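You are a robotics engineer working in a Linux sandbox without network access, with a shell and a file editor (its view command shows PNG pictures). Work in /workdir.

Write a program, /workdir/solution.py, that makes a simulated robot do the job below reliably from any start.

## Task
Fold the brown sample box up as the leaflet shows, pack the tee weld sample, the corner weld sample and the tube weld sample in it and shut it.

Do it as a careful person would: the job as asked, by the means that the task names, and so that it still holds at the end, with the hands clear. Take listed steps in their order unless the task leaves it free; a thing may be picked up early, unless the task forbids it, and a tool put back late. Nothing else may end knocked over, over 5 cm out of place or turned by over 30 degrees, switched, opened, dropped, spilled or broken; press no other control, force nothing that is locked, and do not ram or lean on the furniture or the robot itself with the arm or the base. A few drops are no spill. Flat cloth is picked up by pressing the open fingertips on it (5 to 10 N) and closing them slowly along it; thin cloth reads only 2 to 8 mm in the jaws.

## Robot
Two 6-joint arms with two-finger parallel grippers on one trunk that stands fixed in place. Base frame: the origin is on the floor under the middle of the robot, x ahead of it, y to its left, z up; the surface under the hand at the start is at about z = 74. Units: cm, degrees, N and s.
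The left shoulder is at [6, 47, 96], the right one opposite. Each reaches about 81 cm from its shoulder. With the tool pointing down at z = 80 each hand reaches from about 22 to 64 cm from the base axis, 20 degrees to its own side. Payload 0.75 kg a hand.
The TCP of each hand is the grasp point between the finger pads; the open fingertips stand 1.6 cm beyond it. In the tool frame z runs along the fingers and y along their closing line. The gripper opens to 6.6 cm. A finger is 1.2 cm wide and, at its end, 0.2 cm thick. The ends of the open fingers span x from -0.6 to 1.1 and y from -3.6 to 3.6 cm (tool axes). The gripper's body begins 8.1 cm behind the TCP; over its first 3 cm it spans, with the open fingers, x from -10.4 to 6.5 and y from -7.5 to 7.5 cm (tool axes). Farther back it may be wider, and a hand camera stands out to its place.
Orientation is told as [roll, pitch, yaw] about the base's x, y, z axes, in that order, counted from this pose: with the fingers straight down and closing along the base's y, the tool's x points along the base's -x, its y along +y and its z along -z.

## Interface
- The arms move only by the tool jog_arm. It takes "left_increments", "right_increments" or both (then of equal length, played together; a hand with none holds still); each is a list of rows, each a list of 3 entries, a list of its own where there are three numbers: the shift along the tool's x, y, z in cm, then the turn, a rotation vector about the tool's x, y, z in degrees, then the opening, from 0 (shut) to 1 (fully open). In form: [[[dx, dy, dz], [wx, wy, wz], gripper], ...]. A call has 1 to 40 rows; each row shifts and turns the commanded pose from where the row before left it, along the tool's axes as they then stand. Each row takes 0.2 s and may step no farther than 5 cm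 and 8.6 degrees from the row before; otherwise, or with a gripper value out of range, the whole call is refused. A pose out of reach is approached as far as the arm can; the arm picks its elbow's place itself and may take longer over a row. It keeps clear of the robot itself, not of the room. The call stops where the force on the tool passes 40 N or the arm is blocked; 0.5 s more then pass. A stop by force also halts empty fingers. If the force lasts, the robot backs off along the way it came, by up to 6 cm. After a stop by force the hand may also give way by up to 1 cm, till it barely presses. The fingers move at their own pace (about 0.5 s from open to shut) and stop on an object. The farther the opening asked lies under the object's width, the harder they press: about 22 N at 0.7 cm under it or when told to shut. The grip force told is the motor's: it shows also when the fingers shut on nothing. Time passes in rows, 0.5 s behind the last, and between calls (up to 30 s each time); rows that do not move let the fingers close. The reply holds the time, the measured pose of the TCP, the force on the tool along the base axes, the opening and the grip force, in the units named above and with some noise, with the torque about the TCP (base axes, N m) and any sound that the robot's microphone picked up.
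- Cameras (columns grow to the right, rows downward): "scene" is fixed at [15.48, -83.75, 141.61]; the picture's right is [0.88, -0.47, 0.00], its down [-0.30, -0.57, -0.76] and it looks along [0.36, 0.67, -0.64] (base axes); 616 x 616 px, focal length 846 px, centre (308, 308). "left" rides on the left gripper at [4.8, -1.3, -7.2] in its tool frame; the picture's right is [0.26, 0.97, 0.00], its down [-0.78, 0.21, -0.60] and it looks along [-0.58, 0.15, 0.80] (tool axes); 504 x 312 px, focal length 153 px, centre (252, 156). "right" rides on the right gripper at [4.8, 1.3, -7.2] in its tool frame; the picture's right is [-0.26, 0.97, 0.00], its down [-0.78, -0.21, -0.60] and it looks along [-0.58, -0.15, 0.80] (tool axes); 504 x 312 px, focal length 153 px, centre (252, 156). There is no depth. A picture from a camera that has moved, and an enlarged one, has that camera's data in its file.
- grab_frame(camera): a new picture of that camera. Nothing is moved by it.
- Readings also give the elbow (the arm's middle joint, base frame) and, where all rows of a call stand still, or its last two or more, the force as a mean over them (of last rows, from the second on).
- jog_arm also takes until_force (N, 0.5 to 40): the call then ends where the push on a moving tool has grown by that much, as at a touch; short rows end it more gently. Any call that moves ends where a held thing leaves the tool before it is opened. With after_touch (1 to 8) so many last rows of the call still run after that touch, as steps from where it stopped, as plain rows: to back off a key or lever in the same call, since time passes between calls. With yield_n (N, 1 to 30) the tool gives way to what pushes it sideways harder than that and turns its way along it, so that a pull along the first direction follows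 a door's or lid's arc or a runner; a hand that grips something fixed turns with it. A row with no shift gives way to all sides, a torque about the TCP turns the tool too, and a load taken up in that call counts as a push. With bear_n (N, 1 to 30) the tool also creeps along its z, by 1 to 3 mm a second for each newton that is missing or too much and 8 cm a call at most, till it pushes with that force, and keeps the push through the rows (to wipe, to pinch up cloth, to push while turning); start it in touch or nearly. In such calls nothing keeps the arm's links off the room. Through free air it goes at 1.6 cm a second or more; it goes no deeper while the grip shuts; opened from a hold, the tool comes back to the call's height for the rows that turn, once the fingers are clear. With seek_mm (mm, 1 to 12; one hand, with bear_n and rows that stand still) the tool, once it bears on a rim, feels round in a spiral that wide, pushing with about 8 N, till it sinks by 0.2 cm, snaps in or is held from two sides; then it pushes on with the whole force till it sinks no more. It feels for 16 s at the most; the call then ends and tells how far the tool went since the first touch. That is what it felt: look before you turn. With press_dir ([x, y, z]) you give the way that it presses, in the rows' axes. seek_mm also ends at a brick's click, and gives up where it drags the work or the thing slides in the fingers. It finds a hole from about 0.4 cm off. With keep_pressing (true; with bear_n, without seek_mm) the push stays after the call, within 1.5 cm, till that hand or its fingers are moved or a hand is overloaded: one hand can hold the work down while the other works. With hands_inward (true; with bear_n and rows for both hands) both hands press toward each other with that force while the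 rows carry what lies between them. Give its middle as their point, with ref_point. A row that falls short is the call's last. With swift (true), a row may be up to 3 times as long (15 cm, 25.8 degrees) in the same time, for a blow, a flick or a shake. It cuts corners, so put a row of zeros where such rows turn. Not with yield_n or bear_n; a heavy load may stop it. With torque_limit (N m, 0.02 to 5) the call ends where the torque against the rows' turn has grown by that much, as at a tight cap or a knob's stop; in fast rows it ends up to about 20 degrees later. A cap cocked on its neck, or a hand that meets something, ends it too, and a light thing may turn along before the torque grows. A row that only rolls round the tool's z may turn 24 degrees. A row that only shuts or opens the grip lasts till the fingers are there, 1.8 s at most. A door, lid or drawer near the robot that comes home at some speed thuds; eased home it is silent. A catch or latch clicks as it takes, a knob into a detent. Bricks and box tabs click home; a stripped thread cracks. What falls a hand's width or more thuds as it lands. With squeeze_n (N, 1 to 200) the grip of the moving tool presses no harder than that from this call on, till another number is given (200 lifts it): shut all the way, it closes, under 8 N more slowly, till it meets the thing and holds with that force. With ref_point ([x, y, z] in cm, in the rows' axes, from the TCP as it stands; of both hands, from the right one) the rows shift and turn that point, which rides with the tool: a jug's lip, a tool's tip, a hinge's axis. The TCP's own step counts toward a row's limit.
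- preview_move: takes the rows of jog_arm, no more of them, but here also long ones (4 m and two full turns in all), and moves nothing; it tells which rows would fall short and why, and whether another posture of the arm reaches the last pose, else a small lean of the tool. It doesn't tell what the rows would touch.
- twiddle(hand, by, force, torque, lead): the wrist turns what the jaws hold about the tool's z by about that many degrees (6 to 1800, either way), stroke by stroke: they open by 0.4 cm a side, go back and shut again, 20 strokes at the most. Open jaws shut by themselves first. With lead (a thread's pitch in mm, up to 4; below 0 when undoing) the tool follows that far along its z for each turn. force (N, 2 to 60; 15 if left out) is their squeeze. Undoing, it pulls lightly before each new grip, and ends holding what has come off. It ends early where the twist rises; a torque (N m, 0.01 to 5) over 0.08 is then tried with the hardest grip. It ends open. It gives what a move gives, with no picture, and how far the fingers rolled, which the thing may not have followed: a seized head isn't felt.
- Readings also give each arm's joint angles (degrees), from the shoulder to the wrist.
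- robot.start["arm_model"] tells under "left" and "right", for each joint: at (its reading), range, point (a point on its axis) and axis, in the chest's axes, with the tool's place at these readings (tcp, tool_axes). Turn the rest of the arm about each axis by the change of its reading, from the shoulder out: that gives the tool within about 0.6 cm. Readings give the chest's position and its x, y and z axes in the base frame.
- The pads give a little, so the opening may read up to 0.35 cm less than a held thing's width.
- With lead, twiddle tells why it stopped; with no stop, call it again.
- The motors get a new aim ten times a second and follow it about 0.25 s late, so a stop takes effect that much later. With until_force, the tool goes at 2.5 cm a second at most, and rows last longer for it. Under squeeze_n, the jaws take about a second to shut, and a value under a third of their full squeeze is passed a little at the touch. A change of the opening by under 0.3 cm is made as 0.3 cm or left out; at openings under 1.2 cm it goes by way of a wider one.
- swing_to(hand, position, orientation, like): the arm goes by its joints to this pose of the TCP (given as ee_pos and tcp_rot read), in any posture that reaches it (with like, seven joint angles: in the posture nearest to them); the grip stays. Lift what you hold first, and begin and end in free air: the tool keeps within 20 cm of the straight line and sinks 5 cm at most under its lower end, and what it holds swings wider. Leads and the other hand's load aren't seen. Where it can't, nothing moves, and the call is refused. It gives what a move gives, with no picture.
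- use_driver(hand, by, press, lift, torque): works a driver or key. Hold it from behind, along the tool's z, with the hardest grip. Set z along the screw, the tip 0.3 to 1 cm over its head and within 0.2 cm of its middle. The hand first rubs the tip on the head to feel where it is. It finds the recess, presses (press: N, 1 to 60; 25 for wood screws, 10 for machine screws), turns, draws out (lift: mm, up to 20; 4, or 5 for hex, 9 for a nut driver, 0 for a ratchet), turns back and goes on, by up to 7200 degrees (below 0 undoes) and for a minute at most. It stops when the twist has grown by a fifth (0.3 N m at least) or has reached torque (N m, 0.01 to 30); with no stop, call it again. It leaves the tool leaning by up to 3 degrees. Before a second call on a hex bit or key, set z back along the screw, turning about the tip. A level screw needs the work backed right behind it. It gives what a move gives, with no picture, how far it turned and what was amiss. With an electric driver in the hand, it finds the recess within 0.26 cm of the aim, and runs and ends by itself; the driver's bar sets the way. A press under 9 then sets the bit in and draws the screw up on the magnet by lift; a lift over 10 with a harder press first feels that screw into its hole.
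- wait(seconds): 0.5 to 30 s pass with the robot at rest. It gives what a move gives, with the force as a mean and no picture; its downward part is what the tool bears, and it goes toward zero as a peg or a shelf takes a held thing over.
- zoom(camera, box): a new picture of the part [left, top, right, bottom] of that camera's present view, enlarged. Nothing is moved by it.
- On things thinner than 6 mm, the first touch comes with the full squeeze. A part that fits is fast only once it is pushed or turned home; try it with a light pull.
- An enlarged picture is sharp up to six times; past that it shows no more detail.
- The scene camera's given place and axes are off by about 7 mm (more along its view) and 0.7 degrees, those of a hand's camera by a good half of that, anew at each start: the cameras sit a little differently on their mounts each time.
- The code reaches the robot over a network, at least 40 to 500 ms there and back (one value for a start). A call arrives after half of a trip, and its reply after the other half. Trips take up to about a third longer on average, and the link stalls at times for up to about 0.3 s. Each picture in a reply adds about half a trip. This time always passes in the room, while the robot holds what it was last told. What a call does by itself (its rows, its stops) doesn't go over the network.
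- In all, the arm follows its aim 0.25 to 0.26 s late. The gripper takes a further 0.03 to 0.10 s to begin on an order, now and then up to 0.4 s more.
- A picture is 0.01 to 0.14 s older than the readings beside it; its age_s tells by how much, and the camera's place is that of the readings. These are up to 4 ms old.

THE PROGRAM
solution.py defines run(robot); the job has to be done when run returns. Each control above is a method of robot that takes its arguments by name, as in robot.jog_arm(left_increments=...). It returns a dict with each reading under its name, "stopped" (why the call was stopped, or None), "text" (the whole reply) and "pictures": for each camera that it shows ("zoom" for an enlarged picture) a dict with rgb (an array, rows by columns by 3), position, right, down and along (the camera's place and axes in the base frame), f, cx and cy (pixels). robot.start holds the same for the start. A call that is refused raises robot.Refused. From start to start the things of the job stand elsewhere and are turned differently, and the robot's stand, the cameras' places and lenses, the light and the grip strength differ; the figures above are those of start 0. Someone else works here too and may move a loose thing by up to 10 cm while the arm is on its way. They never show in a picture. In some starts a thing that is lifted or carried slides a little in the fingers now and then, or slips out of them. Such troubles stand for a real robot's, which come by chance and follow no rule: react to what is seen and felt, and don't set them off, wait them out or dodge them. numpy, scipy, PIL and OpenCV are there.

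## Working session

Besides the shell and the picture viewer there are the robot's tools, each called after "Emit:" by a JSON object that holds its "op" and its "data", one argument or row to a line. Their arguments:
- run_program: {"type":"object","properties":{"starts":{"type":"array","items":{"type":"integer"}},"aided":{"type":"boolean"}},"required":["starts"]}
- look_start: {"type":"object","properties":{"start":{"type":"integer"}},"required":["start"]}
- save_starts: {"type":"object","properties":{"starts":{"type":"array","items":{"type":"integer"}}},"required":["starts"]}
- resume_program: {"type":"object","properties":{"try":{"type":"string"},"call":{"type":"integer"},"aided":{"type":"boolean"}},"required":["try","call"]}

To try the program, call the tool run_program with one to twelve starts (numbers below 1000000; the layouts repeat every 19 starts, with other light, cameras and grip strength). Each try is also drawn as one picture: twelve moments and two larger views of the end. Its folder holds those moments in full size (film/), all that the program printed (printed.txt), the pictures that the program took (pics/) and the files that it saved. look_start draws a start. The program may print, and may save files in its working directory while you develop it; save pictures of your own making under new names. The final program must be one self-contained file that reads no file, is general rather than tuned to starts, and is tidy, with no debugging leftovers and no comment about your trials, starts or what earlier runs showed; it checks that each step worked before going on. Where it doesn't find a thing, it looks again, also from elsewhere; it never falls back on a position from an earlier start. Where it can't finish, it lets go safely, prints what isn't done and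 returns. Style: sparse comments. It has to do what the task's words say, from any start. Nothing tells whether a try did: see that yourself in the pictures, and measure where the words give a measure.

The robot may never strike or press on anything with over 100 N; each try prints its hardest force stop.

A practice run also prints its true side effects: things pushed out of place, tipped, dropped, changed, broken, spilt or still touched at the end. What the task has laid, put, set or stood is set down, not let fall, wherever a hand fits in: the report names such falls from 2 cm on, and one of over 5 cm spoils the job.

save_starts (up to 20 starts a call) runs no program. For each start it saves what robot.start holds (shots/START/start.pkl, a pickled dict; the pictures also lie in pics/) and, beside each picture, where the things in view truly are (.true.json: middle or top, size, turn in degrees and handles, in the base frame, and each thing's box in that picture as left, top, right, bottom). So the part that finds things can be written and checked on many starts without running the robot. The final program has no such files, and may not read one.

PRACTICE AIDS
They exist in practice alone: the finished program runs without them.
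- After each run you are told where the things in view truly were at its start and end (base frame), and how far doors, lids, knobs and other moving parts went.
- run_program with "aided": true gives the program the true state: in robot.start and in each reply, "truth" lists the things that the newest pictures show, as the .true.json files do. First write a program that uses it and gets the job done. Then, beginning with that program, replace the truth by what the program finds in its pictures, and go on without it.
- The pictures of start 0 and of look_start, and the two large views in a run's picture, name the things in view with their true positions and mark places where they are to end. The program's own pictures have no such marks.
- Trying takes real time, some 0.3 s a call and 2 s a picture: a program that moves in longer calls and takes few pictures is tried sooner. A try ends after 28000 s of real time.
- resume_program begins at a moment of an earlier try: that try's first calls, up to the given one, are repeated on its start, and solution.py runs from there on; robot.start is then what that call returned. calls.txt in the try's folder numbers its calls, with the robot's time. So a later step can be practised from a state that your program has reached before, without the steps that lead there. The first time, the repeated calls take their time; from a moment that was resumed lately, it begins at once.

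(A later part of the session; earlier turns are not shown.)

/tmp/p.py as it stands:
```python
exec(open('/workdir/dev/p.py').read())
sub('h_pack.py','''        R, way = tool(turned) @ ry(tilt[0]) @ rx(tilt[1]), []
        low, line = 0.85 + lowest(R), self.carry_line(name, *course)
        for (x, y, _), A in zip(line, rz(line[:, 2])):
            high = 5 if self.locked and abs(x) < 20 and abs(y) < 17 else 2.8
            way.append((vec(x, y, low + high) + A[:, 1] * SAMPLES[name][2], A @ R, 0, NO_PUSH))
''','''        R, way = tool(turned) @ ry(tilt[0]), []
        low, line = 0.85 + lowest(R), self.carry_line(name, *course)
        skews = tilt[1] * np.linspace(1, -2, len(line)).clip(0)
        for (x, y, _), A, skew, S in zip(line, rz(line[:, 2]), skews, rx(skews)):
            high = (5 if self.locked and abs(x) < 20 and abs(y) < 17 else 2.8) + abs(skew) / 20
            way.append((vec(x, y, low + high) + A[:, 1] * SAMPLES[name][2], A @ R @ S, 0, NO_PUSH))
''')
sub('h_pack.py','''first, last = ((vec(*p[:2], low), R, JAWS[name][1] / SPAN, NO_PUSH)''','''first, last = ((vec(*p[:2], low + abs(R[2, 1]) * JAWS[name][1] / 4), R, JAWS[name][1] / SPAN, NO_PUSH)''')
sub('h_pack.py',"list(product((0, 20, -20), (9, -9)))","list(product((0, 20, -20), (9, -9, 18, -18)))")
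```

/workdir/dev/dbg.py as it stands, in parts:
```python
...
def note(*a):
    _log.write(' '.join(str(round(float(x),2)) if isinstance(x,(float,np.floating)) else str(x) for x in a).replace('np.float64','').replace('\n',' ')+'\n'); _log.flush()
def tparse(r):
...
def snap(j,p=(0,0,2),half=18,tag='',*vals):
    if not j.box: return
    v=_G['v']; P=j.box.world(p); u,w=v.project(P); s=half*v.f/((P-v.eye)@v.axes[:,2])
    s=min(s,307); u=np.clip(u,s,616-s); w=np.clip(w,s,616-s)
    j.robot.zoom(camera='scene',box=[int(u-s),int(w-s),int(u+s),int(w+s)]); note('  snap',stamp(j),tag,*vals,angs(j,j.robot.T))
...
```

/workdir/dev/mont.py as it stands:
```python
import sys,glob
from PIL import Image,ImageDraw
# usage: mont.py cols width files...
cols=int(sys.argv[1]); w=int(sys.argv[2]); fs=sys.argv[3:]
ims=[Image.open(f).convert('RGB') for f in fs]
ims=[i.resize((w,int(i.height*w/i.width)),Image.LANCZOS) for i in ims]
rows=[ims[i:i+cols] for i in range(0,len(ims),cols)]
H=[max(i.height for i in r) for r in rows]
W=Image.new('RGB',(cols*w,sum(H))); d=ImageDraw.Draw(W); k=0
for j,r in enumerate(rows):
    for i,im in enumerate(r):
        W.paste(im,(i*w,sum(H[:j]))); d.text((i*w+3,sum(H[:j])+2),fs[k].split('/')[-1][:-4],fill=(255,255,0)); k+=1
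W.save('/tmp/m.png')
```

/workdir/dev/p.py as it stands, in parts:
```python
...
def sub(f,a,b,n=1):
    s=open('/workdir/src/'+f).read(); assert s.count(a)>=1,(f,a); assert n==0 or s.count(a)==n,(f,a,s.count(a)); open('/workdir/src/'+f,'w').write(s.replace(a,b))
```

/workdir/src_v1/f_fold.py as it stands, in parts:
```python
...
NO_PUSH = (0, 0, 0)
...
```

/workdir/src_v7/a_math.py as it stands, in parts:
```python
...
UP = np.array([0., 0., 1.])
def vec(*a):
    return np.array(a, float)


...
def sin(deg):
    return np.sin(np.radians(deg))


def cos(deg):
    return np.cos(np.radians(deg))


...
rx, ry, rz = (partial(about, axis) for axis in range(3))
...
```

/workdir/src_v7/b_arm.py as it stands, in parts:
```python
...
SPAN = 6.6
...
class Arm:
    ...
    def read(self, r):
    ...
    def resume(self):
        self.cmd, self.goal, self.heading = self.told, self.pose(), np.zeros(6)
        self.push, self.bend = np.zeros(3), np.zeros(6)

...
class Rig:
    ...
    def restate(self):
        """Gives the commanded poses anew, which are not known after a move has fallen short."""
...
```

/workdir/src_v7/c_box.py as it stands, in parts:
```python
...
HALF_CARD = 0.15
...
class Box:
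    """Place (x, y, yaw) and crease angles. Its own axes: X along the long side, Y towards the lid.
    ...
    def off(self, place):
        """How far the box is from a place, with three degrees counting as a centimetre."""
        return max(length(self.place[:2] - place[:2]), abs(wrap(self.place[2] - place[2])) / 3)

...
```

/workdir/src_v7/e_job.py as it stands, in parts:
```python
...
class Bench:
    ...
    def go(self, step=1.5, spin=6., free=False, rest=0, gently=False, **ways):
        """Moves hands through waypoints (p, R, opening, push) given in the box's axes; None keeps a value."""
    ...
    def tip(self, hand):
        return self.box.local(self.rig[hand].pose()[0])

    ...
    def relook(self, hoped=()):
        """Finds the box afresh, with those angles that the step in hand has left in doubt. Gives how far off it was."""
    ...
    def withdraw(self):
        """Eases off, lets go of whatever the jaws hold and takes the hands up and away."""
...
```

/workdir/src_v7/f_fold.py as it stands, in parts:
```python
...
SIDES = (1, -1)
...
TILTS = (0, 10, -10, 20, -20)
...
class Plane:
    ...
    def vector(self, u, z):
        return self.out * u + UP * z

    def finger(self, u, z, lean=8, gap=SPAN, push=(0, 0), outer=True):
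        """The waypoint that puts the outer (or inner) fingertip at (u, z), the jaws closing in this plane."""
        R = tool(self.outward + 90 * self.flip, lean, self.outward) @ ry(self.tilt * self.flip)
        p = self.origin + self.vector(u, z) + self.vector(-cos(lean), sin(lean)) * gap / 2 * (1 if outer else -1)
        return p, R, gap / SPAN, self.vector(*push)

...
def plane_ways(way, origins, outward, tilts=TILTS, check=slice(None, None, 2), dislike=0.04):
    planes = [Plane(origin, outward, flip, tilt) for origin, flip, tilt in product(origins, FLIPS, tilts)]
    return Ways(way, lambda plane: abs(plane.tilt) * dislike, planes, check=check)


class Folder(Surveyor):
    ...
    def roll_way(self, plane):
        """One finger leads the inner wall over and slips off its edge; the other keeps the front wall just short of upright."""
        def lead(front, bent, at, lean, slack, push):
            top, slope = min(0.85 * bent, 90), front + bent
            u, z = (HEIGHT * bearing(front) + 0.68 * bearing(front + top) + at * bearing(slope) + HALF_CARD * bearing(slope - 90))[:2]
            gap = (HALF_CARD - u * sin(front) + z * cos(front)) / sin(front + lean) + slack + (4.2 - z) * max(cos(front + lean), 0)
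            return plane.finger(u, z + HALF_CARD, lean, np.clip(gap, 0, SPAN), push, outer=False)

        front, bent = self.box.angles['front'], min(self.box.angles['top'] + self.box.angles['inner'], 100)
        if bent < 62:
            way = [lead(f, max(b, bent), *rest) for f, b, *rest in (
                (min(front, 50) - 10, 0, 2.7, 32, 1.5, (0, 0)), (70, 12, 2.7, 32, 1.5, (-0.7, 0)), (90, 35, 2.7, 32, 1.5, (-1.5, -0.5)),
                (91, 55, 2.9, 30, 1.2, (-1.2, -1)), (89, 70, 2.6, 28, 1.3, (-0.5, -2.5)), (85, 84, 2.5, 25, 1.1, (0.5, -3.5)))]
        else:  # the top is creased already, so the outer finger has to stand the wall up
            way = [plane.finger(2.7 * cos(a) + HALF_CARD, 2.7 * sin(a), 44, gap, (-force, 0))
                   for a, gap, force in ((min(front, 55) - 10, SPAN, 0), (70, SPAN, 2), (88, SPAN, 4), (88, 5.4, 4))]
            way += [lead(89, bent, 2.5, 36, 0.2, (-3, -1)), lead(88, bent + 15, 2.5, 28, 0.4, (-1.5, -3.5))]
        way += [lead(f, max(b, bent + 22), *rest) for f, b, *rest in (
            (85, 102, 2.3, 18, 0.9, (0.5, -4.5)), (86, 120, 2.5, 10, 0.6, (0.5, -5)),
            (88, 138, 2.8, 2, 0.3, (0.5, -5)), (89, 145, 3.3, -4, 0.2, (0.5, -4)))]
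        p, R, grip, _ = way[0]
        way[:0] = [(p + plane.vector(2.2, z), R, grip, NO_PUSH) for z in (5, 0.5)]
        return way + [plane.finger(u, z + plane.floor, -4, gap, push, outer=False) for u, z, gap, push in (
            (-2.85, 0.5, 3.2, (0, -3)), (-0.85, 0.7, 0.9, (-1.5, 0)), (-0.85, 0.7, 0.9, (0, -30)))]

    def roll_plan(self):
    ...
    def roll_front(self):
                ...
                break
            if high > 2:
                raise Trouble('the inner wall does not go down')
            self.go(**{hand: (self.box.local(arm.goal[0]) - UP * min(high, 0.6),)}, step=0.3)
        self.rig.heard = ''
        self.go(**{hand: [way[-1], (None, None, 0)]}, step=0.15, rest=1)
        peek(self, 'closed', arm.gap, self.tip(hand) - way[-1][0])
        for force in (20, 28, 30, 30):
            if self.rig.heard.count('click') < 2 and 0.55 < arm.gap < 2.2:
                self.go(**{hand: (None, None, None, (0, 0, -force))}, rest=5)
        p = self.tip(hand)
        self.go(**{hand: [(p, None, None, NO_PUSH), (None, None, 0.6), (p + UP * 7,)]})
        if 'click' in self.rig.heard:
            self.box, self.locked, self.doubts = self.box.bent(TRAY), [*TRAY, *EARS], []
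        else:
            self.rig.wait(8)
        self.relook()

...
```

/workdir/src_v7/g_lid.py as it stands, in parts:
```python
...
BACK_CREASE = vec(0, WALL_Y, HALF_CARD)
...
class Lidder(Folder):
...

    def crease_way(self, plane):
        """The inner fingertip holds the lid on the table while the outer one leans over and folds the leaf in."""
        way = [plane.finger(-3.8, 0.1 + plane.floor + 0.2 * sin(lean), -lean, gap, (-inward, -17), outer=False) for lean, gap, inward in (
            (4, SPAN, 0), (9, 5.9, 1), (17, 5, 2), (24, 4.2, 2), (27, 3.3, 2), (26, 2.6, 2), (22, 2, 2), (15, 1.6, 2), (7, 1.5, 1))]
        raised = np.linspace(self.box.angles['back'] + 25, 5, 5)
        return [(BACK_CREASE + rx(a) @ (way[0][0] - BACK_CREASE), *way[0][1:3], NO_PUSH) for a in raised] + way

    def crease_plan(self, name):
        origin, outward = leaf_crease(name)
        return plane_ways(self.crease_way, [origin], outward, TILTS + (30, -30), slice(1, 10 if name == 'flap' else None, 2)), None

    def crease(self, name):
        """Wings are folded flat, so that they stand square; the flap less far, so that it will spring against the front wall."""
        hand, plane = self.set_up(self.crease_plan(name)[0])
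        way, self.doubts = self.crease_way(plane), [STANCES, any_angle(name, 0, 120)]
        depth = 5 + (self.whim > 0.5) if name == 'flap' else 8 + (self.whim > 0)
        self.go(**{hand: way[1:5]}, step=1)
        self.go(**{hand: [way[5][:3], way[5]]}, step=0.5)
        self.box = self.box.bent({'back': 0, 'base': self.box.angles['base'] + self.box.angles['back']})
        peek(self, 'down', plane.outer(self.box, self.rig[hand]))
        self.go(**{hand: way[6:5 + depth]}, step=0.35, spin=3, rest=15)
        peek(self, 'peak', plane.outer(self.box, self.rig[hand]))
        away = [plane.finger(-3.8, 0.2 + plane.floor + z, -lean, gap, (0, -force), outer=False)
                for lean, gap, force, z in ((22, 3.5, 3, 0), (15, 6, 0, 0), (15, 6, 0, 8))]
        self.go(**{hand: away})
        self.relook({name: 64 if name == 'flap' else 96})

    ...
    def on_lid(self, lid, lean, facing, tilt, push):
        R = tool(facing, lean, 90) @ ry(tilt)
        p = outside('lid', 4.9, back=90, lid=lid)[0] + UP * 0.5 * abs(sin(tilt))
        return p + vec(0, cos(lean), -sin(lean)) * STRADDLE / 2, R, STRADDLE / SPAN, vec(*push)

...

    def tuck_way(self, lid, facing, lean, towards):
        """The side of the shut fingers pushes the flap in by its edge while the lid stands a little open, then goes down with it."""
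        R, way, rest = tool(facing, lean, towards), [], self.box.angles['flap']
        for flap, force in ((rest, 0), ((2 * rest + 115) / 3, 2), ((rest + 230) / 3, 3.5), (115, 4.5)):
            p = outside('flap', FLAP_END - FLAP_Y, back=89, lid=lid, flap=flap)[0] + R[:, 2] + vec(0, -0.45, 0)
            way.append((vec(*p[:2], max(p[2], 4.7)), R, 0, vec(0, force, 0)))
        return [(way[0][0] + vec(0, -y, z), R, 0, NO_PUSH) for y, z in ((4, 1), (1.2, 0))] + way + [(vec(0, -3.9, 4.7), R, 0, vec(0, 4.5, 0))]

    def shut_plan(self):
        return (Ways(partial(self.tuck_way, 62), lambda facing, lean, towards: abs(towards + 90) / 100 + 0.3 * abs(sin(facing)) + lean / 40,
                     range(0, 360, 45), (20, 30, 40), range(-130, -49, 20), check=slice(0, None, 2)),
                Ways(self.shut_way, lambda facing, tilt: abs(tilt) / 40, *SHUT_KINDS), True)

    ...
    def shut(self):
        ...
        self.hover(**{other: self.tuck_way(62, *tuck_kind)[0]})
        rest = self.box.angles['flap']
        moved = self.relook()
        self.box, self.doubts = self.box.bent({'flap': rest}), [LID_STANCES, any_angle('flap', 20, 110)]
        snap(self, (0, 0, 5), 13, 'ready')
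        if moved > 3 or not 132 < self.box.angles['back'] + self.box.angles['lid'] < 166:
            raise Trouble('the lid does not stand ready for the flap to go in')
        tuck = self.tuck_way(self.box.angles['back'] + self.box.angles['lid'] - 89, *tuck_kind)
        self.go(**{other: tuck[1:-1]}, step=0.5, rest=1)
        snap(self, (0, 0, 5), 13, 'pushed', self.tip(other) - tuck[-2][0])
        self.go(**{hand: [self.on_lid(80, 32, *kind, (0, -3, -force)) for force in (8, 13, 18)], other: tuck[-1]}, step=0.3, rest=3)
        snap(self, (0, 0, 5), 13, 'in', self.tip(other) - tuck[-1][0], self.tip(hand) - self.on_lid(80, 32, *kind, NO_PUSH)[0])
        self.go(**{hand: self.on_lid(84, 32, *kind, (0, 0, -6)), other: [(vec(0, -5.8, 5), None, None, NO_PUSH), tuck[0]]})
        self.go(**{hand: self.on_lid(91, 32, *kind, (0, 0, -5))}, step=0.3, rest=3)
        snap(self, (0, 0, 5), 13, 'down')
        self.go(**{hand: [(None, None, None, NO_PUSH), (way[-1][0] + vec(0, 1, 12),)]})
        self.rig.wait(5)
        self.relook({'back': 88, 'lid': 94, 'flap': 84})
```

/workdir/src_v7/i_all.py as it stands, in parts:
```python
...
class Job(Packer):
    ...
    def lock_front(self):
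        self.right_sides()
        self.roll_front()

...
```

```bash
cd /workdir && cat > /tmp/p1.py <<'EOF'
exec(open('/workdir/dev/p.py').read())
sub('f_fold.py','''(91, 55, 2.9, 30, 1.2, (-1.2, -1)), (89, 70, 2.6, 28, 1.3, (-0.5, -2.5)), (85, 84, 2.5, 25, 1.1, (0.5, -3.5)))]
        else:  # the top is creased already, so the outer finger has to stand the wall up
            way = [plane.finger(2.7 * cos(a) + HALF_CARD, 2.7 * sin(a), 44, gap, (-force, 0))
                   for a, gap, force in ((min(front, 55) - 10, SPAN, 0), (70, SPAN, 2), (88, SPAN, 4), (88, 5.4, 4))]
            way += [lead(89, bent, 2.5, 36, 0.2, (-3, -1)), lead(88, bent + 15, 2.5, 28, 0.4, (-1.5, -3.5))]
        way += [lead(f, max(b, bent + 22), *rest) for f, b, *rest in (
            (85, 102, 2.3, 18, 0.9, (0.5, -4.5)), (86, 120, 2.5, 10, 0.6, (0.5, -5)),
            (88, 138, 2.8, 2, 0.3, (0.5, -5)), (89, 145, 3.3, -4, 0.2, (0.5, -4)))]
        p, R, grip, _ = way[0]
        way[:0] = [(p + plane.vector(2.2, z), R, grip, NO_PUSH) for z in (5, 0.5)]
        return way + [plane.finger(u, z + plane.floor, -4, gap, push, outer=False) for u, z, gap, push in (
            (-2.85, 0.5, 3.2, (0, -3)), (-0.85, 0.7, 0.9, (-1.5, 0)), (-0.85, 0.7, 0.9, (0, -30)))]
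''','''(91, 55, 2.9, 30, 1.2, (-1.2, -1)), (89, 70, 2.6, 28, 1.3, (-0.5, -2.5)), (85, 84, 2.5, 25, 1.1, (0.5, -3.5)),
                (85, 102, 2.3, 18, 0.9, (0.5, -4.5)), (86, 120, 2.5, 10, 0.6, (0.5, -5)),
                (88, 138, 2.8, 2, 0.3, (0.5, -5)), (89, 145, 3.3, -4, 0.2, (0.5, -4)))]
            way.append(plane.finger(-2.85, 0.5 + plane.floor, -4, 3.2, (0, -3), outer=False))
        else:  # the top is creased already: the outer finger has to hold the wall up, and the inner one stays on the card's face
            way = [plane.finger(2.7 * cos(a) + HALF_CARD, 2.7 * sin(a), 44, gap, (-force, 0))
                   for a, gap, force in ((min(front, 55) - 10, SPAN, 0), (70, SPAN, 2), (90, SPAN, 6), (90, 5.4, 6))]
            way += [lead(90, b, 2.5, lean, 0, (-6, -down))
                    for b, lean, down in ((bent - 10, 30, 0), (bent + 10, 20, 3), (124, 10, 6), (138, 3, 8), (150, 0, 8), (160, -2, 8), (170, -4, 8))]
        p, R, grip, _ = way[0]
        way[:0] = [(p + plane.vector(2.2, z), R, grip, NO_PUSH) for z in (5, 0.5)]
        return way + [plane.finger(-0.85, 0.7 + plane.floor, -4, 0.9, push, outer=False) for push in ((-1.5, 0), (0, -30))]
''')
sub('f_fold.py','0.55 < arm.gap < 2.2','0.55 < arm.gap < 3')
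sub('g_lid.py','''    def crease_way(self, plane):
        """The inner fingertip holds the lid on the table while the outer one leans over and folds the leaf in."""
        way = [plane.finger(-3.8, 0.1 + plane.floor + 0.2 * sin(lean), -lean, gap, (-inward, -17), outer=False) for lean, gap, inward in (
            (4, SPAN, 0), (9, 5.9, 1), (17, 5, 2), (24, 4.2, 2), (27, 3.3, 2), (26, 2.6, 2), (22, 2, 2), (15, 1.6, 2), (7, 1.5, 1))]
        raised = np.linspace(self.box.angles['back'] + 25, 5, 5)
        return [(BACK_CREASE + rx(a) @ (way[0][0] - BACK_CREASE), *way[0][1:3], NO_PUSH) for a in raised] + way
''','''    def crease_way(self, name, plane):
        """The inner fingertip holds the lid on the table while the outer one leans over and folds the leaf in."""
        if name == 'flap':
            inside, steps = 3.1, ((4, SPAN), (10, 5.3), (19, 4.3), (28, 3.5), (33, 2.7), (33, 2.1))
        else:
            inside, steps = 3.8, ((4, SPAN), (9, 5.9), (17, 5), (24, 4.2), (27, 3.3), (26, 2.6), (22, 2), (15, 1.6), (7, 1.5))
        way = [plane.finger(-inside, 0.1 + plane.floor + 0.2 * sin(lean), -lean, gap, (-min(i, 2), -17), outer=False)
               for i, (lean, gap) in enumerate(steps)]
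        raised = np.linspace(self.box.angles['back'] + 25, 5, 5)
        return ([(BACK_CREASE + rx(a) @ (way[0][0] - BACK_CREASE), *way[0][1:3], NO_PUSH) for a in raised] + way
                + [plane.finger(-inside, 0.2 + plane.floor + z, -lean, gap, (0, -force), outer=False)
                   for lean, gap, force, z in ((22, 3.5, 3, 0), (15, 6, 0, 0), (15, 6, 0, 8))])
''')
sub('g_lid.py',"plane_ways(self.crease_way, [origin], outward, TILTS + (30, -30), slice(1, 10 if name == 'flap' else None, 2)), None",
 "plane_ways(partial(self.crease_way, name), [origin], outward, TILTS + (30, -30), slice(1, -3, 2)), None")
sub('g_lid.py',"way, self.doubts = self.crease_way(plane),","way, self.doubts = self.crease_way(name, plane),")
sub('g_lid.py','''        away = [plane.finger(-3.8, 0.2 + plane.floor + z, -lean, gap, (0, -force), outer=False)
                for lean, gap, force, z in ((22, 3.5, 3, 0), (15, 6, 0, 0), (15, 6, 0, 8))]
        self.go(**{hand: away})
''','''        self.go(**{hand: way[-3:]})
''')
sub('g_lid.py','''    def tuck_way(self, lid, facing, lean, towards):
        """The side of the shut fingers pushes the flap in by its edge while the lid stands a little open, then goes down with it."""
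''','''    def tuck_way(self, lid, facing, lean, towards, aside):
        """The side of the shut fingers pushes the flap in by its edge, goes down with it and slides aside, so that the edge slips off."""
''')
sub('g_lid.py','''        return [(way[0][0] + vec(0, -y, z), R, 0, NO_PUSH) for y, z in ((4, 1), (1.2, 0))] + way + [(vec(0, -3.9, 4.7), R, 0, vec(0, 4.5, 0))]
''','''        way += [(vec(x * aside, y, z), R, 0, vec(along * aside, 4.5 * (y > -4), 0))
                for x, y, z, along in ((0, -3.9, 4.7, 0), (1.5, -3.9, 4.9, 4), (2.5, -5.4, 5.6, 0), (2.5, -9, 7, 0))]
        return [(way[0][0] + vec(0, -y, z), R, 0, NO_PUSH) for y, z in ((4, 1), (1.2, 0))] + way
''')
sub('g_lid.py','''lambda facing, lean, towards: abs(towards + 90) / 100 + 0.3 * abs(sin(facing)) + lean / 40,
                     range(0, 360, 45), (20, 30, 40), range(-130, -49, 20), check=slice(0, None, 2)),''','''lambda facing, lean, towards, aside: abs(towards + 90) / 100 + 0.3 * abs(sin(facing)) + lean / 40,
                     range(0, 360, 45), (20, 30, 40), range(-130, -49, 20), SIDES, check=[0, 2, 4, 6, 7, 9]),''')
sub('g_lid.py','''        self.go(**{other: tuck[1:-1]}, step=0.5, rest=1)
        snap(self, (0, 0, 5), 13, 'pushed', self.tip(other) - tuck[-2][0])
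        self.go(**{hand: [self.on_lid(80, 32, *kind, (0, -3, -force)) for force in (8, 13, 18)], other: tuck[-1]}, step=0.3, rest=3)
        snap(self, (0, 0, 5), 13, 'in', self.tip(other) - tuck[-1][0], self.tip(hand) - self.on_lid(80, 32, *kind, NO_PUSH)[0])
        self.go(**{hand: self.on_lid(84, 32, *kind, (0, 0, -6)), other: [(vec(0, -5.8, 5), None, None, NO_PUSH), tuck[0]]})
        self.go(**{hand: self.on_lid(91, 32, *kind, (0, 0, -5))}, step=0.3, rest=3)
''','''        self.go(**{other: tuck[1:6]}, step=0.5, rest=1)
        snap(self, (0, 0, 5), 13, 'pushed', self.tip(other) - tuck[5][0])
        self.go(**{hand: [self.on_lid(80, 32, *kind, (0, -3, -force)) for force in (8, 13, 18)], other: tuck[6]}, step=0.3, rest=3)
        snap(self, (0, 0, 5), 13, 'in', self.tip(other) - tuck[6][0], self.tip(hand) - self.on_lid(80, 32, *kind, NO_PUSH)[0])
        self.go(**{other: tuck[7]}, step=0.3, rest=2)
        snap(self, (0, 0, 5), 13, 'slid', self.tip(other) - tuck[7][0], self.tip(hand) - self.on_lid(80, 32, *kind, NO_PUSH)[0])
        self.go(**{other: tuck[8:]}, step=0.7)
        self.go(**{hand: self.on_lid(91, 32, *kind, (0, 0, -5))}, step=0.3, rest=3)
''')
EOF
python3 /tmp/p1.py && sed -n '/def roll_way/,/def roll_plan/p' src/f_fold.py | head -16 && cat > dev/e32.py <<'EOF'
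def experiment(j):
    j.box=Box([39.0,-1.7,-48.8],{**j.box.angles,'front':53,'top':86,'inner':0}); j.holding=j.anchor=None
    for a in j.rig.arms.values(): a.resume(); a.grip=float(np.clip(a.gap/SPAN,0,1))
    j.rig.restate(); j.withdraw(); j.relook()
    for k in range(2):
        j.lock_front()
        if j.locked: break
EOF
dev/mk.sh "" runs/104_start210/ck_raised.pkl dev/e32.py; python3 /tmp/c.py "[10,1,15]" 2>&1 | tail -24
```

```text
    def roll_way(self, plane):
        """One finger leads the inner wall over and slips off its edge; the other keeps the front wall just short of upright."""
        def lead(front, bent, at, lean, slack, push):
            top, slope = min(0.85 * bent, 90), front + bent
            u, z = (HEIGHT * bearing(front) + 0.68 * bearing(front + top) + at * bearing(slope) + HALF_CARD * bearing(slope - 90))[:2]
            gap = (HALF_CARD - u * sin(front) + z * cos(front)) / sin(front + lean) + slack + (4.2 - z) * max(cos(front + lean), 0)
            return plane.finger(u, z + HALF_CARD, lean, np.clip(gap, 0, SPAN), push, outer=False)

        front, bent = self.box.angles['front'], min(self.box.angles['top'] + self.box.angles['inner'], 100)
        if bent < 62:
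            way = [lead(f, max(b, bent), *rest) for f, b, *rest in (
                (min(front, 50) - 10, 0, 2.7, 32, 1.5, (0, 0)), (70, 12, 2.7, 32, 1.5, (-0.7, 0)), (90, 35, 2.7, 32, 1.5, (-1.5, -0.5)),
                (91, 55, 2.9, 30, 1.2, (-1.2, -1)), (89, 70, 2.6, 28, 1.3, (-0.5, -2.5)), (85, 84, 2.5, 25, 1.1, (0.5, -3.5)),
                (85, 102, 2.3, 18, 0.9, (0.5, -4.5)), (86, 120, 2.5, 10, 0.6, (0.5, -5)),
                (88, 138, 2.8, 2, 0.3, (0.5, -5)), (89, 145, 3.3, -4, 0.2, (0.5, -4)))]
            way.append(plane.finger(-2.85, 0.5 + plane.floor, -4, 3.2, (0, -3), outer=False))
10 ears [ 36.   11.5 -54. ] m-1.7 8s front [ 43.5   1.5 -52. ] m1.3 10s roll [ 41.   2. -44.] m1.3 12s back [ 38.   0. -36.] m1.6 13s leaves [ 37.   6. -12.] m-0.2 20s lid [ 39.5  -1.  -39. ] m1.3 20s
1 ears [ 37.5  -5.  -42. ] m1.1 13s front [ 43.5   1.5 -52. ] m1.3 18s roll [ 39.5  -2.5 -44. ] m2.0 18s back [ 38.   0. -36.] m1.6 20s leaves [ 32.5  -6.  -48. ] m1.4 23s lid [ 36.5  -2.5 -39. ] m1.5 26s
15 ears [ 37.5  -5.  -42. ] m1.1 11s front [ 43.5   1.5 -52. ] m1.3 15s roll [ 39.5  -2.5 -44. ] m2.0 15s back [ 38.   0. -36.] m1.6 17s leaves [ 32.5  -6.  -42. ] m1.6 20s lid [ 36.5  -2.5 -39. ] m1.5 24sruns/104_start210/ck_raised.pkl resume at call 244
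```

Emit:
{"op": "resume_program", "data": {
  "try": "104_start210",
  "call": 289,
  "aided": true
}}

```text
start 210: the program ran to its end; ended at 631 s after 89 calls; force stops 0; side effects: lab box is still touched; lab box front is still touched; lab box roll is still touched; lab box inner is still touched; picture: runs/106_start210/film.png
truly, at the start (base frame, cm): brown sample box middle [37.8, 7.5, 74.1], turned -41.0 degrees; tee weld sample middle [42.0, 33.8, 75.0], turned -104.0 degrees; brown sample box inside top [37.9, 7.7, 74.3], turned -41.0 degrees; corner weld sample middle [32.4, 24.4, 75.0], turned 0.0 degrees; tube weld sample middle [49.0, -17.0, 75.0], turned 41.0 degrees; brown sample box left lid wing middle [40.0, 25.5, 74.1], turned to 0.0 degrees (shut 90.0, open 0.0); brown sample box left back ear middle [34.4, 20.5, 74.1], turned to 0.0 degrees (shut 90.0, open 0.0); brown sample box lid middle [47.5, 18.6, 74.1], turned to -0.0 degrees (shut 90.0, open 0.0); brown sample box lid flap middle [51.8, 23.7, 74.1], turned to 0.0 degrees (shut 90.0, open 0.0); sample box leaflet middle [61.2, 42.3, 87.3], turned -31.0 degrees; brown sample box back wall middle [42.8, 13.3, 74.1], turned to -0.0 degrees (shut 90.0, open 0.0); brown sample box left side middle [29.4, 14.8, 74.1], turned to 0.0 degrees (shut 90.0, open 0.0); brown sample box inner wall middle [29.8, -1.6, 74.1], turned to 0.0 degrees (shut 90.0, open 0.0); brown sample box right lid wing middle [55.2, 12.2, 74.1], turned to 0.0 degrees (shut 90.0, open 0.0); brown sample box wall top middle [31.3, 0.1, 74.1], turned to -0.0 degrees (shut 90.0, open 0.0); brown sample box left front ear middle [24.3, 9.0, 74.1], turned to -0.0 degrees (shut 90.0, open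 0.0)
truly, at the end (base frame, cm): brown sample box middle [41.7, 2.2, 76.3], turned -41.0 degrees; tee weld sample middle [42.2, 35.6, 75.0], turned -105.0 degrees; brown sample box inside top [41.8, 2.3, 76.4], turned -41.0 degrees; corner weld sample middle [29.7, 28.0, 75.0], turned -1.0 degrees; tube weld sample middle [52.9, -19.0, 75.0], turned 41.0 degrees; brown sample box inner wall middle [38.5, -1.5, 82.3], turned to 85.5 degrees (shut 90.0, open 0.0); brown sample box wall top middle [37.2, -3.0, 82.3], turned to 39.3 degrees (shut 90.0, open 0.0); brown sample box back wall middle [46.4, 7.6, 74.1], turned to 22.5 degrees (shut 90.0, open 0.0); brown sample box right front ear middle [43.9, -5.5, 80.1], turned to 87.1 degrees (shut 90.0, open 0.0); brown sample box front wall middle [37.7, -2.4, 80.2], turned to 42.7 degrees (shut 90.0, open 0.0); brown sample box right back ear middle [50.5, 1.8, 76.1], turned to 92.6 degrees (shut 90.0, open 0.0); brown sample box right side middle [49.0, -3.3, 78.1], turned to 90.9 degrees (shut 90.0, open 0.0); brown sample box left back ear middle [40.1, 10.9, 76.1], turned to 93.0 degrees (shut 90.0, open 0.0); brown sample box lid middle [51.1, 12.9, 74.2], turned to -0.1 degrees (shut 90.0, open 0.0); brown sample box left side middle [35.3, 8.7, 78.1], turned to 91.0 degrees (shut 90.0, open 0.0); brown sample box right lid wing middle [58.9, 6.5, 74.2], turned to 0.6 degrees (shut 90.0, open 0.0)
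truly, parts that move: brown sample box left lid wing turns from 90 (shut) to 0 (open) degrees: 0 at the start, 0 to 0.5 on the way, 0.4 at the end; brown sample box left back ear turns from 90 (shut) to 0 (open) degrees: 0 at the start, 0 to 93.2 on the way, 93 at the end; brown sample box lid turns from 90 (shut) to 0 (open) degrees: -0 at the start, -0.4 to -0 on the way, -0.1 at the end; brown sample box lid flap turns from 90 (shut) to 0 (open) degrees: 0 at the start, 0 to 0.4 on the way, 0.4 at the end; brown sample box back wall turns from 90 (shut) to 0 (open) degrees: -0 at the start, -0 to 22.5 on the way, 22.5 at the end; brown sample box left side turns from 90 (shut) to 0 (open) degrees: 0 at the start, 0 to 92.3 on the way, 91 at the end; brown sample box inner wall turns from 90 (shut) to 0 (open) degrees: 0 at the start, 0 to 110.1 on the way, 85.5 at the end; brown sample box right lid wing turns from 90 (shut) to 0 (open) degrees: 0 at the start, 0 to 0.6 on the way, 0.6 at the end
```

```bash
cd /workdir && sed -E 's/ (lfe|rfe|lbe|rbe)=[0-9/-]+//g; s/np.float64//g' runs/106_start210/log.txt | grep -v '  look' | cut -c1-170; python3 dev/mont.py 3 400 $(ls runs/106_start210/pics/*zoom* | head -6)
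```

```text
share ((3.0), 'right', (270, 30, -45), (90, 30, -45))
share ((0.8552988870637934), 'right', (Plane((2.0), 1, 10),), ((-2, 4), 40, 30, 315))
  snap #270 t=511 up [ 0.05 -0.02  0.24] ls=93/92 rs=95/92 fw=50/91 wt=84/42 iw=0/48 [ 38.6  -0.9 -49.7] err[-0.1 -0.6 -2.7]
  snap #272 t=514 over [0.57 0.21 0.35] 0.17 ls=93/92 rs=95/92 fw=50/91 wt=84/45 iw=0/48 [ 38.9  -0.5 -49.7] err[-0.3 -0.4 -4.7]
  STOP 273 stopped in row 5 (right hand): the held thing left the tool; the commanded pose is now the measured one
  STOP 274 stopped in row 5 (right hand): the held thing left the tool; the commanded pose is now the measured one
  snap #276 t=521 half [0.75 0.43 0.39] -0.03 ls=93/92 rs=95/92 fw=50/91 wt=84/69 iw=0/77 [ 39.5   0.1 -49.7] err[-0.5 -0.5 -5.7]
  STOP 277 stopped in row 3 (right hand): the held thing left the tool; the commanded pose is now the measured one
  snap #279 t=524 down [0.83 0.61 0.59] -0.11 ls=93/92 rs=95/92 fw=50/91 wt=84/76 iw=0/88 [ 39.8   0.4 -49.7] err[-0.5 -0.5 -6.7]
  snap #281 t=525 down [0.84 0.62 0.53] -0.08 ls=93/92 rs=95/92 fw=50/91 wt=84/76 iw=0/89 [ 39.8   0.4 -49.7] err[-0.5 -0.5 -6.7]
  snap #283 t=527 down [0.85 0.65 0.33] -0.01 ls=93/92 rs=95/92 fw=50/91 wt=84/76 iw=0/89 [ 39.8   0.4 -49.7] err[-0.5 -0.5 -6.7]
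  snap #286 t=531 closed 1.39 [0.81 0.64 0.93] ls=93/91 rs=95/92 fw=50/91 wt=84/71 iw=0/98 [ 39.8   0.5 -49.7] err[-0.6 -0.5 -6.7] TILT 1
share ((3.0), 'right', (90, 30, -45), (270, 30, 45))
share ((1.971104162218761), 'right', (Plane((2.0), -1, -20),), ((2, 4), 40, 30, 315))
  snap #314 t=586 up [ 0.24 -0.15 -0.04] ls=95/92 rs=97/92 fw=57/91 wt=87/54 iw=17/59 [ 40.6   0.8 -43.8] err[-0.  -0.3 -1.8]
  snap #316 t=588 over [ 0.23 -0.15  0.46] 0.13 ls=95/92 rs=97/92 fw=57/91 wt=87/54 iw=17/59 [ 41.    1.3 -43.8] err[ 0.  -0.3 -1.8]
  STOP 317 stopped in row 6 (right hand): the held thing left the tool; the commanded pose is now the measured one
  snap #319 t=592 half [ 0.24 -0.18 -0.29] 0.0 ls=95/92 rs=97/92 fw=57/91 wt=87/74 iw=17/81 [ 41.5   1.7 -43.8] err[-0.  -0.3 -2.8]
  snap #321 t=594 down [ 0.25  0.04 -0.09] 0.12 ls=95/92 rs=97/92 fw=57/91 wt=87/77 iw=17/87 [ 41.5   1.8 -43.8] err[ 0.  -0.2 -2.8]
  snap #323 t=596 closed 1.56 [0.25 0.06 0.58] ls=95/92 rs=97/92 fw=57/91 wt=87/73 iw=17/94 [ 41.6   1.9 -43.8] err[-0.  -0.2 -2.8]
GAVE UP the box is not to be seen as it should be
  snap #333 t=618  ls=95/91 rs=97/91 fw=57/43 wt=87/39 iw=17/86 bw=0/22 [ 41.5   1.8 -43.8] err[-0.2 -0.4 -2.8] TILT 22Traceback (most recent call last):
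  File "/workdir/dev/mont.py", line 5, in <module>
    ims=[Image.open(f).convert('RGB') for f in fs]
         ~~~~~~~~~~^^^
    raise UnidentifiedImageError(msg)
PIL.UnidentifiedImageError: cannot identify image file 'runs/106_start210/pics/357_zoom.json'
```

View /tmp/m.png

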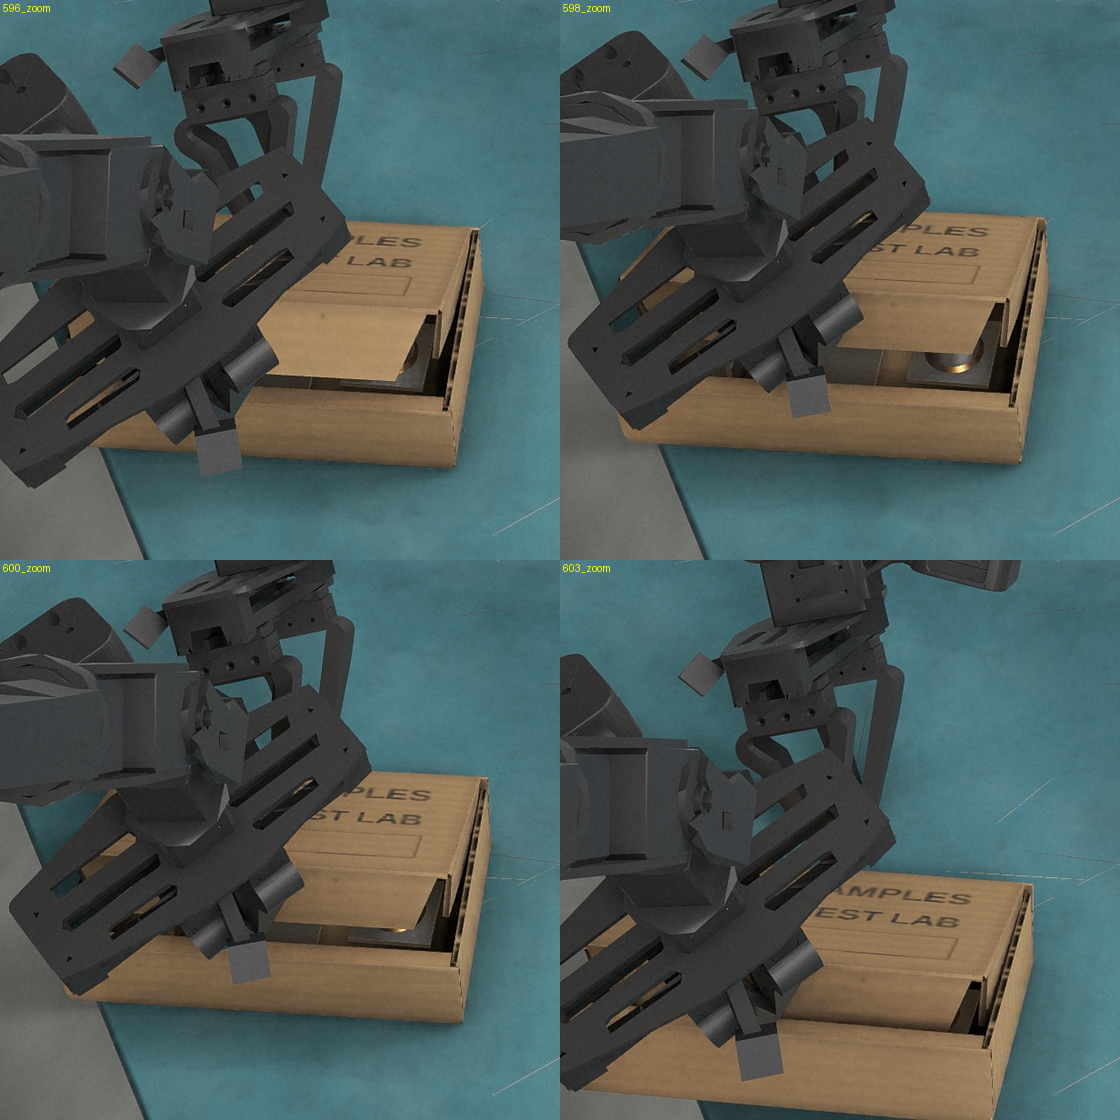

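```bash
cd /workdir && cat > /tmp/p1.py <<'EOF'
exec(open('/workdir/dev/p.py').read())
sub('f_fold.py','''(70, SPAN, 2), (90, SPAN, 6), (90, 5.4, 6))]
            way += [lead(90, b, 2.5, lean, 0, (-6, -down))
                    for b, lean, down in ((bent - 10, 30, 0), (bent + 10, 20, 3), (124, 10, 6), (138, 3, 8), (150, 0, 8), (160, -2, 8), (170, -4, 8))]''',
'''(70, SPAN, 2), (90, SPAN, 5), (90, 5.4, 5))]
            way += [lead(90, b, 2.5, lean, 0, (-inward, -down)) for b, lean, inward, down in (
                (bent - 10, 30, 5, 0), (bent + 10, 20, 5, 3), (124, 10, 4, 6), (136, 3, 3, 7), (146, 0, 3, 7), (154, -2, 3, 6), (160, -4, 3, 4))]''')
sub('f_fold.py','''plane.finger(-0.85, 0.7 + plane.floor, -4, 0.9, push, outer=False)''','''plane.finger(-0.85, 0.7 + plane.floor if bent < 62 else 1.9, -4, 0.9, push, outer=False)''')
sub('f_fold.py','''        p = self.tip(hand)
        self.go(**{hand: [(p, None, None, NO_PUSH), (None, None, 0.6), (p + UP * 7,)]})
        if 'click' in self.rig.heard:''','''        p, clicked = self.tip(hand), 'click' in self.rig.heard
        self.go(**{hand: [(p, None, None, NO_PUSH), (None, None, 0.6 if clicked else 1), (), (p + UP * 7,)]})
        if clicked:''')
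EOF
python3 /tmp/p1.py && dev/mk.sh "" runs/104_start210/ck_raised.pkl dev/e32.py
```

```text
runs/104_start210/ck_raised.pkl resume at call 244
```

Emit:
{"op": "resume_program", "data": {
  "try": "104_start210",
  "call": 289,
  "aided": true
}}

```text
start 210: the program ran to its end; ended at 598 s after 77 calls; force stops 0; side effects: lab box is still touched; picture: runs/107_start210/film.png
truly, at the start (base frame, cm): brown sample box middle [37.8, 7.5, 74.1], turned -41.0 degrees; tee weld sample middle [42.0, 33.8, 75.0], turned -104.0 degrees; brown sample box inside top [37.9, 7.7, 74.3], turned -41.0 degrees; corner weld sample middle [32.4, 24.4, 75.0], turned 0.0 degrees; tube weld sample middle [49.0, -17.0, 75.0], turned 41.0 degrees; brown sample box left lid wing middle [40.0, 25.5, 74.1], turned to 0.0 degrees (shut 90.0, open 0.0); brown sample box left back ear middle [34.4, 20.5, 74.1], turned to 0.0 degrees (shut 90.0, open 0.0); brown sample box lid middle [47.5, 18.6, 74.1], turned to -0.0 degrees (shut 90.0, open 0.0); brown sample box lid flap middle [51.8, 23.7, 74.1], turned to 0.0 degrees (shut 90.0, open 0.0); sample box leaflet middle [61.2, 42.3, 87.3], turned -31.0 degrees; brown sample box back wall middle [42.8, 13.3, 74.1], turned to -0.0 degrees (shut 90.0, open 0.0); brown sample box left side middle [29.4, 14.8, 74.1], turned to 0.0 degrees (shut 90.0, open 0.0); brown sample box inner wall middle [29.8, -1.6, 74.1], turned to 0.0 degrees (shut 90.0, open 0.0); brown sample box right lid wing middle [55.2, 12.2, 74.1], turned to 0.0 degrees (shut 90.0, open 0.0); brown sample box wall top middle [31.3, 0.1, 74.1], turned to -0.0 degrees (shut 90.0, open 0.0); brown sample box left front ear middle [24.3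, 9.0, 74.1], turned to -0.0 degrees (shut 90.0, open 0.0)
truly, at the end (base frame, cm): brown sample box middle [41.0, 1.8, 74.1], turned -39.0 degrees; tee weld sample middle [42.2, 35.6, 75.0], turned -105.0 degrees; brown sample box inside top [41.1, 1.9, 74.3], turned -39.0 degrees; corner weld sample middle [29.7, 28.0, 75.0], turned -1.0 degrees; tube weld sample middle [52.9, -19.0, 75.0], turned 41.0 degrees; brown sample box back wall middle [45.8, 7.7, 74.2], turned to 1.1 degrees (shut 90.0, open 0.0); brown sample box left back ear middle [38.9, 10.2, 76.0], turned to 92.8 degrees (shut 90.0, open 0.0); brown sample box wall top middle [37.6, -2.3, 78.1], turned to 78.9 degrees (shut 90.0, open 0.0); brown sample box left side middle [33.9, 7.6, 76.1], turned to 91.7 degrees (shut 90.0, open 0.0); brown sample box inner wall middle [37.8, -2.1, 76.3], turned to 99.8 degrees (shut 90.0, open 0.0); brown sample box front wall middle [37.4, -2.6, 76.1], turned to 89.4 degrees (shut 90.0, open 0.0); brown sample box right back ear middle [49.6, 1.5, 76.0], turned to 92.7 degrees (shut 90.0, open 0.0); brown sample box lid middle [50.3, 13.2, 74.3], turned to -0.1 degrees (shut 90.0, open 0.0); brown sample box right side middle [48.0, -4.0, 76.1], turned to 91.8 degrees (shut 90.0, open 0.0); brown sample box left lid wing middle [42.6, 19.8, 74.3], turned to 0.4 degrees (shut 90.0, open 0.0); brown sample box right lid wing middle [58.2, 7.0, 74.3], turned to 0.6 degrees (shut 90.0, open 0.0)
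truly, parts that move: brown sample box left lid wing turns from 90 (shut) to 0 (open) degrees: 0 at the start, 0 to 0.5 on the way, 0.4 at the end; brown sample box left back ear turns from 90 (shut) to 0 (open) degrees: 0 at the start, 0 to 92.8 on the way, 92.8 at the end; brown sample box lid turns from 90 (shut) to 0 (open) degrees: -0 at the start, -0.3 to -0 on the way, -0.1 at the end; brown sample box lid flap turns from 90 (shut) to 0 (open) degrees: 0 at the start, 0 to 0 on the way, 0 at the end; brown sample box back wall turns from 90 (shut) to 0 (open) degrees: -0 at the start, -0 to 2.8 on the way, 1.1 at the end; brown sample box left side turns from 90 (shut) to 0 (open) degrees: 0 at the start, 0 to 92.3 on the way, 91.7 at the end; brown sample box inner wall turns from 90 (shut) to 0 (open) degrees: 0 at the start, 0 to 108.9 on the way, 99.8 at the end; brown sample box right lid wing turns from 90 (shut) to 0 (open) degrees: 0 at the start, 0 to 0.6 on the way, 0.6 at the end
```

```bash
cd /workdir && sed -E 's/ (lfe|rfe|lbe|rbe)=[0-9/-]+//g; s/np.float64//g' runs/107_start210/log.txt | grep -v '  look' | cut -c1-170
```

```text
share ((3.0), 'right', (270, 30, -45), (90, 30, -45))
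share ((0.9439652843182484), 'right', (Plane((2.0), 1, 10),), ((-2, 4), 40, 30, 315))
  snap #270 t=512 up [-0.02  0.03  0.34] ls=93/92 rs=95/92 fw=50/91 wt=84/42 iw=0/48 [ 38.5  -0.9 -50. ] err[-0.1 -0.6 -2. ]
  snap #272 t=515 over [0.46 0.18 0.35] 0.06 ls=93/92 rs=95/92 fw=50/91 wt=84/45 iw=0/49 [ 38.9  -0.5 -50. ] err[-0.2 -0.5 -4. ]
  snap #274 t=518 half [ 0.35  0.05 -0.37] -0.17 ls=93/92 rs=95/92 fw=50/87 wt=84/70 iw=0/82 [ 38.9  -0.5 -50. ] err[-0.2 -0.5 -4. ]
  STOP 275 stopped in row 2 (right hand): the held thing left the tool; the commanded pose is now the measured one
  snap #277 t=522 down [0.46 0.38 0.07] 0.06 ls=93/92 rs=95/92 fw=50/90 wt=84/73 iw=0/83 [ 39.1  -0.2 -50. ] err[-0.3 -0.5 -5. ]
  snap #279 t=524 closed 1.19 [0.54 0.43 0.54] ls=93/92 rs=95/92 fw=50/91 wt=84/69 iw=0/104 bw=0/3 [ 39.2  -0.1 -50. ] err[-0.3 -0.5 -5. ] TILT 3
share ((3.0), 'right', (90, 30, -45), (90, 30, -45))
share ((1.0460891065005073), 'right', (Plane((2.0), 1, 10),), ((-2, 4), 40, 30, 315))
  snap #307 t=579 up [ 0.26 -0.09  0.21] ls=97/92 rs=95/92 fw=50/91 wt=92/54 iw=21/63 bw=0/2 [ 39.6   0.8 -46.9] err[-0.3 -0.2 -3.9] TILT 2
  snap #309 t=582 over [0.81 0.12 0.49] 0.1 ls=97/92 rs=95/92 fw=50/91 wt=92/54 iw=21/63 [ 40.1   1.3 -46.9] err[-0.4 -0.1 -6.9]
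  STOP 310 stopped in row 6 (right hand): the held thing left the tool; the commanded pose is now the measured one
  snap #312 t=586 half [ 0.72  0.08 -0.07] -0.04 ls=97/92 rs=95/92 fw=50/90 wt=92/68 iw=21/82 [ 40.4   1.6 -46.9] err[-0.5 -0.1 -7.9]
  snap #314 t=588 down [0.71 0.32 0.08] 0.13 ls=97/92 rs=95/92 fw=50/91 wt=92/70 iw=21/85 [ 40.4   1.6 -46.9] err[-0.5 -0.1 -7.9]
  snap #316 t=590 closed 1.09 [0.69 0.12 0.17] ls=97/92 rs=95/92 fw=50/91 wt=92/68 iw=21/109 [ 40.5   1.7 -46.9] err[-0.5 -0.1 -7.9] TILT 1
  SOUND heard: click, click
```

```bash
cd /workdir && cat > /tmp/p1.py <<'EOF'
exec(open('/workdir/dev/p.py').read())
sub('f_fold.py''' if 0 else 'f_fold.py','''(146, 0, 3, 7), (154, -2, 3, 6), (160, -4, 3, 4))]''','''(146, 0, 3, 7), (154, -2, 3, 7))]
            way.append(plane.finger(-1.8, 0.5 + plane.floor, -4, 2, (-2, -9), outer=False))''')
sub('f_fold.py','''0.7 + plane.floor if bent < 62 else 1.9,''','''0.7 + plane.floor,''')
EOF
sed -i "s/sub('f_fold.py''' if 0 else 'f_fold.py'/sub('f_fold.py'/" /tmp/p1.py; python3 /tmp/p1.py && dev/mk.sh "" runs/104_start210/ck_raised.pkl dev/e32.py
```

```text
runs/104_start210/ck_raised.pkl resume at call 244
```

Emit:
{"op": "resume_program", "data": {
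  "try": "104_start210",
  "call": 289,
  "aided": true
}}

```text
start 210: the program ran to its end; ended at 541 s after 47 calls; force stops 0; side effects: lab box is still touched; picture: runs/108_start210/film.png
truly, at the start (base frame, cm): brown sample box middle [37.8, 7.5, 74.1], turned -41.0 degrees; tee weld sample middle [42.0, 33.8, 75.0], turned -104.0 degrees; brown sample box inside top [37.9, 7.7, 74.3], turned -41.0 degrees; corner weld sample middle [32.4, 24.4, 75.0], turned 0.0 degrees; tube weld sample middle [49.0, -17.0, 75.0], turned 41.0 degrees; brown sample box left lid wing middle [40.0, 25.5, 74.1], turned to 0.0 degrees (shut 90.0, open 0.0); brown sample box left back ear middle [34.4, 20.5, 74.1], turned to 0.0 degrees (shut 90.0, open 0.0); brown sample box lid middle [47.5, 18.6, 74.1], turned to -0.0 degrees (shut 90.0, open 0.0); brown sample box lid flap middle [51.8, 23.7, 74.1], turned to 0.0 degrees (shut 90.0, open 0.0); sample box leaflet middle [61.2, 42.3, 87.3], turned -31.0 degrees; brown sample box back wall middle [42.8, 13.3, 74.1], turned to -0.0 degrees (shut 90.0, open 0.0); brown sample box left side middle [29.4, 14.8, 74.1], turned to 0.0 degrees (shut 90.0, open 0.0); brown sample box inner wall middle [29.8, -1.6, 74.1], turned to 0.0 degrees (shut 90.0, open 0.0); brown sample box right lid wing middle [55.2, 12.2, 74.1], turned to 0.0 degrees (shut 90.0, open 0.0); brown sample box wall top middle [31.3, 0.1, 74.1], turned to -0.0 degrees (shut 90.0, open 0.0); brown sample box left front ear middle [24.3, 9.0, 74.1], turned to -0.0 degrees (shut 90.0, open 0.0)
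truly, at the end (base frame, cm): brown sample box middle [39.6, 0.5, 74.1], turned -45.0 degrees; tee weld sample middle [42.2, 35.6, 75.0], turned -105.0 degrees; brown sample box inside top [39.7, 0.6, 74.3], turned -45.0 degrees; corner weld sample middle [29.7, 28.0, 75.0], turned -1.0 degrees; tube weld sample middle [52.9, -19.0, 75.0], turned 41.0 degrees; brown sample box back wall middle [45.0, 5.9, 74.2], turned to 0.7 degrees (shut 90.0, open 0.0); brown sample box left back ear middle [38.4, 9.0, 76.0], turned to 92.8 degrees (shut 90.0, open 0.0); brown sample box wall top middle [35.8, -3.3, 78.1], turned to 79.1 degrees (shut 90.0, open 0.0); brown sample box inner wall middle [36.1, -3.0, 76.3], turned to 99.7 degrees (shut 90.0, open 0.0); brown sample box left side middle [33.2, 6.9, 76.1], turned to 92.0 degrees (shut 90.0, open 0.0); brown sample box front wall middle [35.6, -3.5, 76.1], turned to 89.4 degrees (shut 90.0, open 0.0); brown sample box right back ear middle [48.1, -0.7, 76.0], turned to 92.7 degrees (shut 90.0, open 0.0); brown sample box lid middle [50.0, 10.9, 74.2], turned to -0.2 degrees (shut 90.0, open 0.0); brown sample box left front ear middle [31.1, 1.4, 76.0], turned to 89.5 degrees (shut 90.0, open 0.0); brown sample box right side middle [46.0, -6.0, 76.1], turned to 92.0 degrees (shut 90.0, open 0.0); brown sample box left lid wing middle [43.0, 18.2, 74.2], turned to 0.4 degrees (shut 90.0, open 0.0)
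truly, parts that move: brown sample box left lid wing turns from 90 (shut) to 0 (open) degrees: 0 at the start, 0 to 0.5 on the way, 0.4 at the end; brown sample box left back ear turns from 90 (shut) to 0 (open) degrees: 0 at the start, 0 to 92.8 on the way, 92.8 at the end; brown sample box lid turns from 90 (shut) to 0 (open) degrees: -0 at the start, -0.3 to -0 on the way, -0.2 at the end; brown sample box lid flap turns from 90 (shut) to 0 (open) degrees: 0 at the start, 0 to 0 on the way, 0 at the end; brown sample box back wall turns from 90 (shut) to 0 (open) degrees: -0 at the start, -0 to 1.6 on the way, 0.7 at the end; brown sample box left side turns from 90 (shut) to 0 (open) degrees: 0 at the start, 0 to 92.3 on the way, 92 at the end; brown sample box inner wall turns from 90 (shut) to 0 (open) degrees: 0 at the start, 0 to 111.2 on the way, 99.7 at the end; brown sample box right lid wing turns from 90 (shut) to 0 (open) degrees: 0 at the start, 0 to 0 on the way, 0 at the end
```

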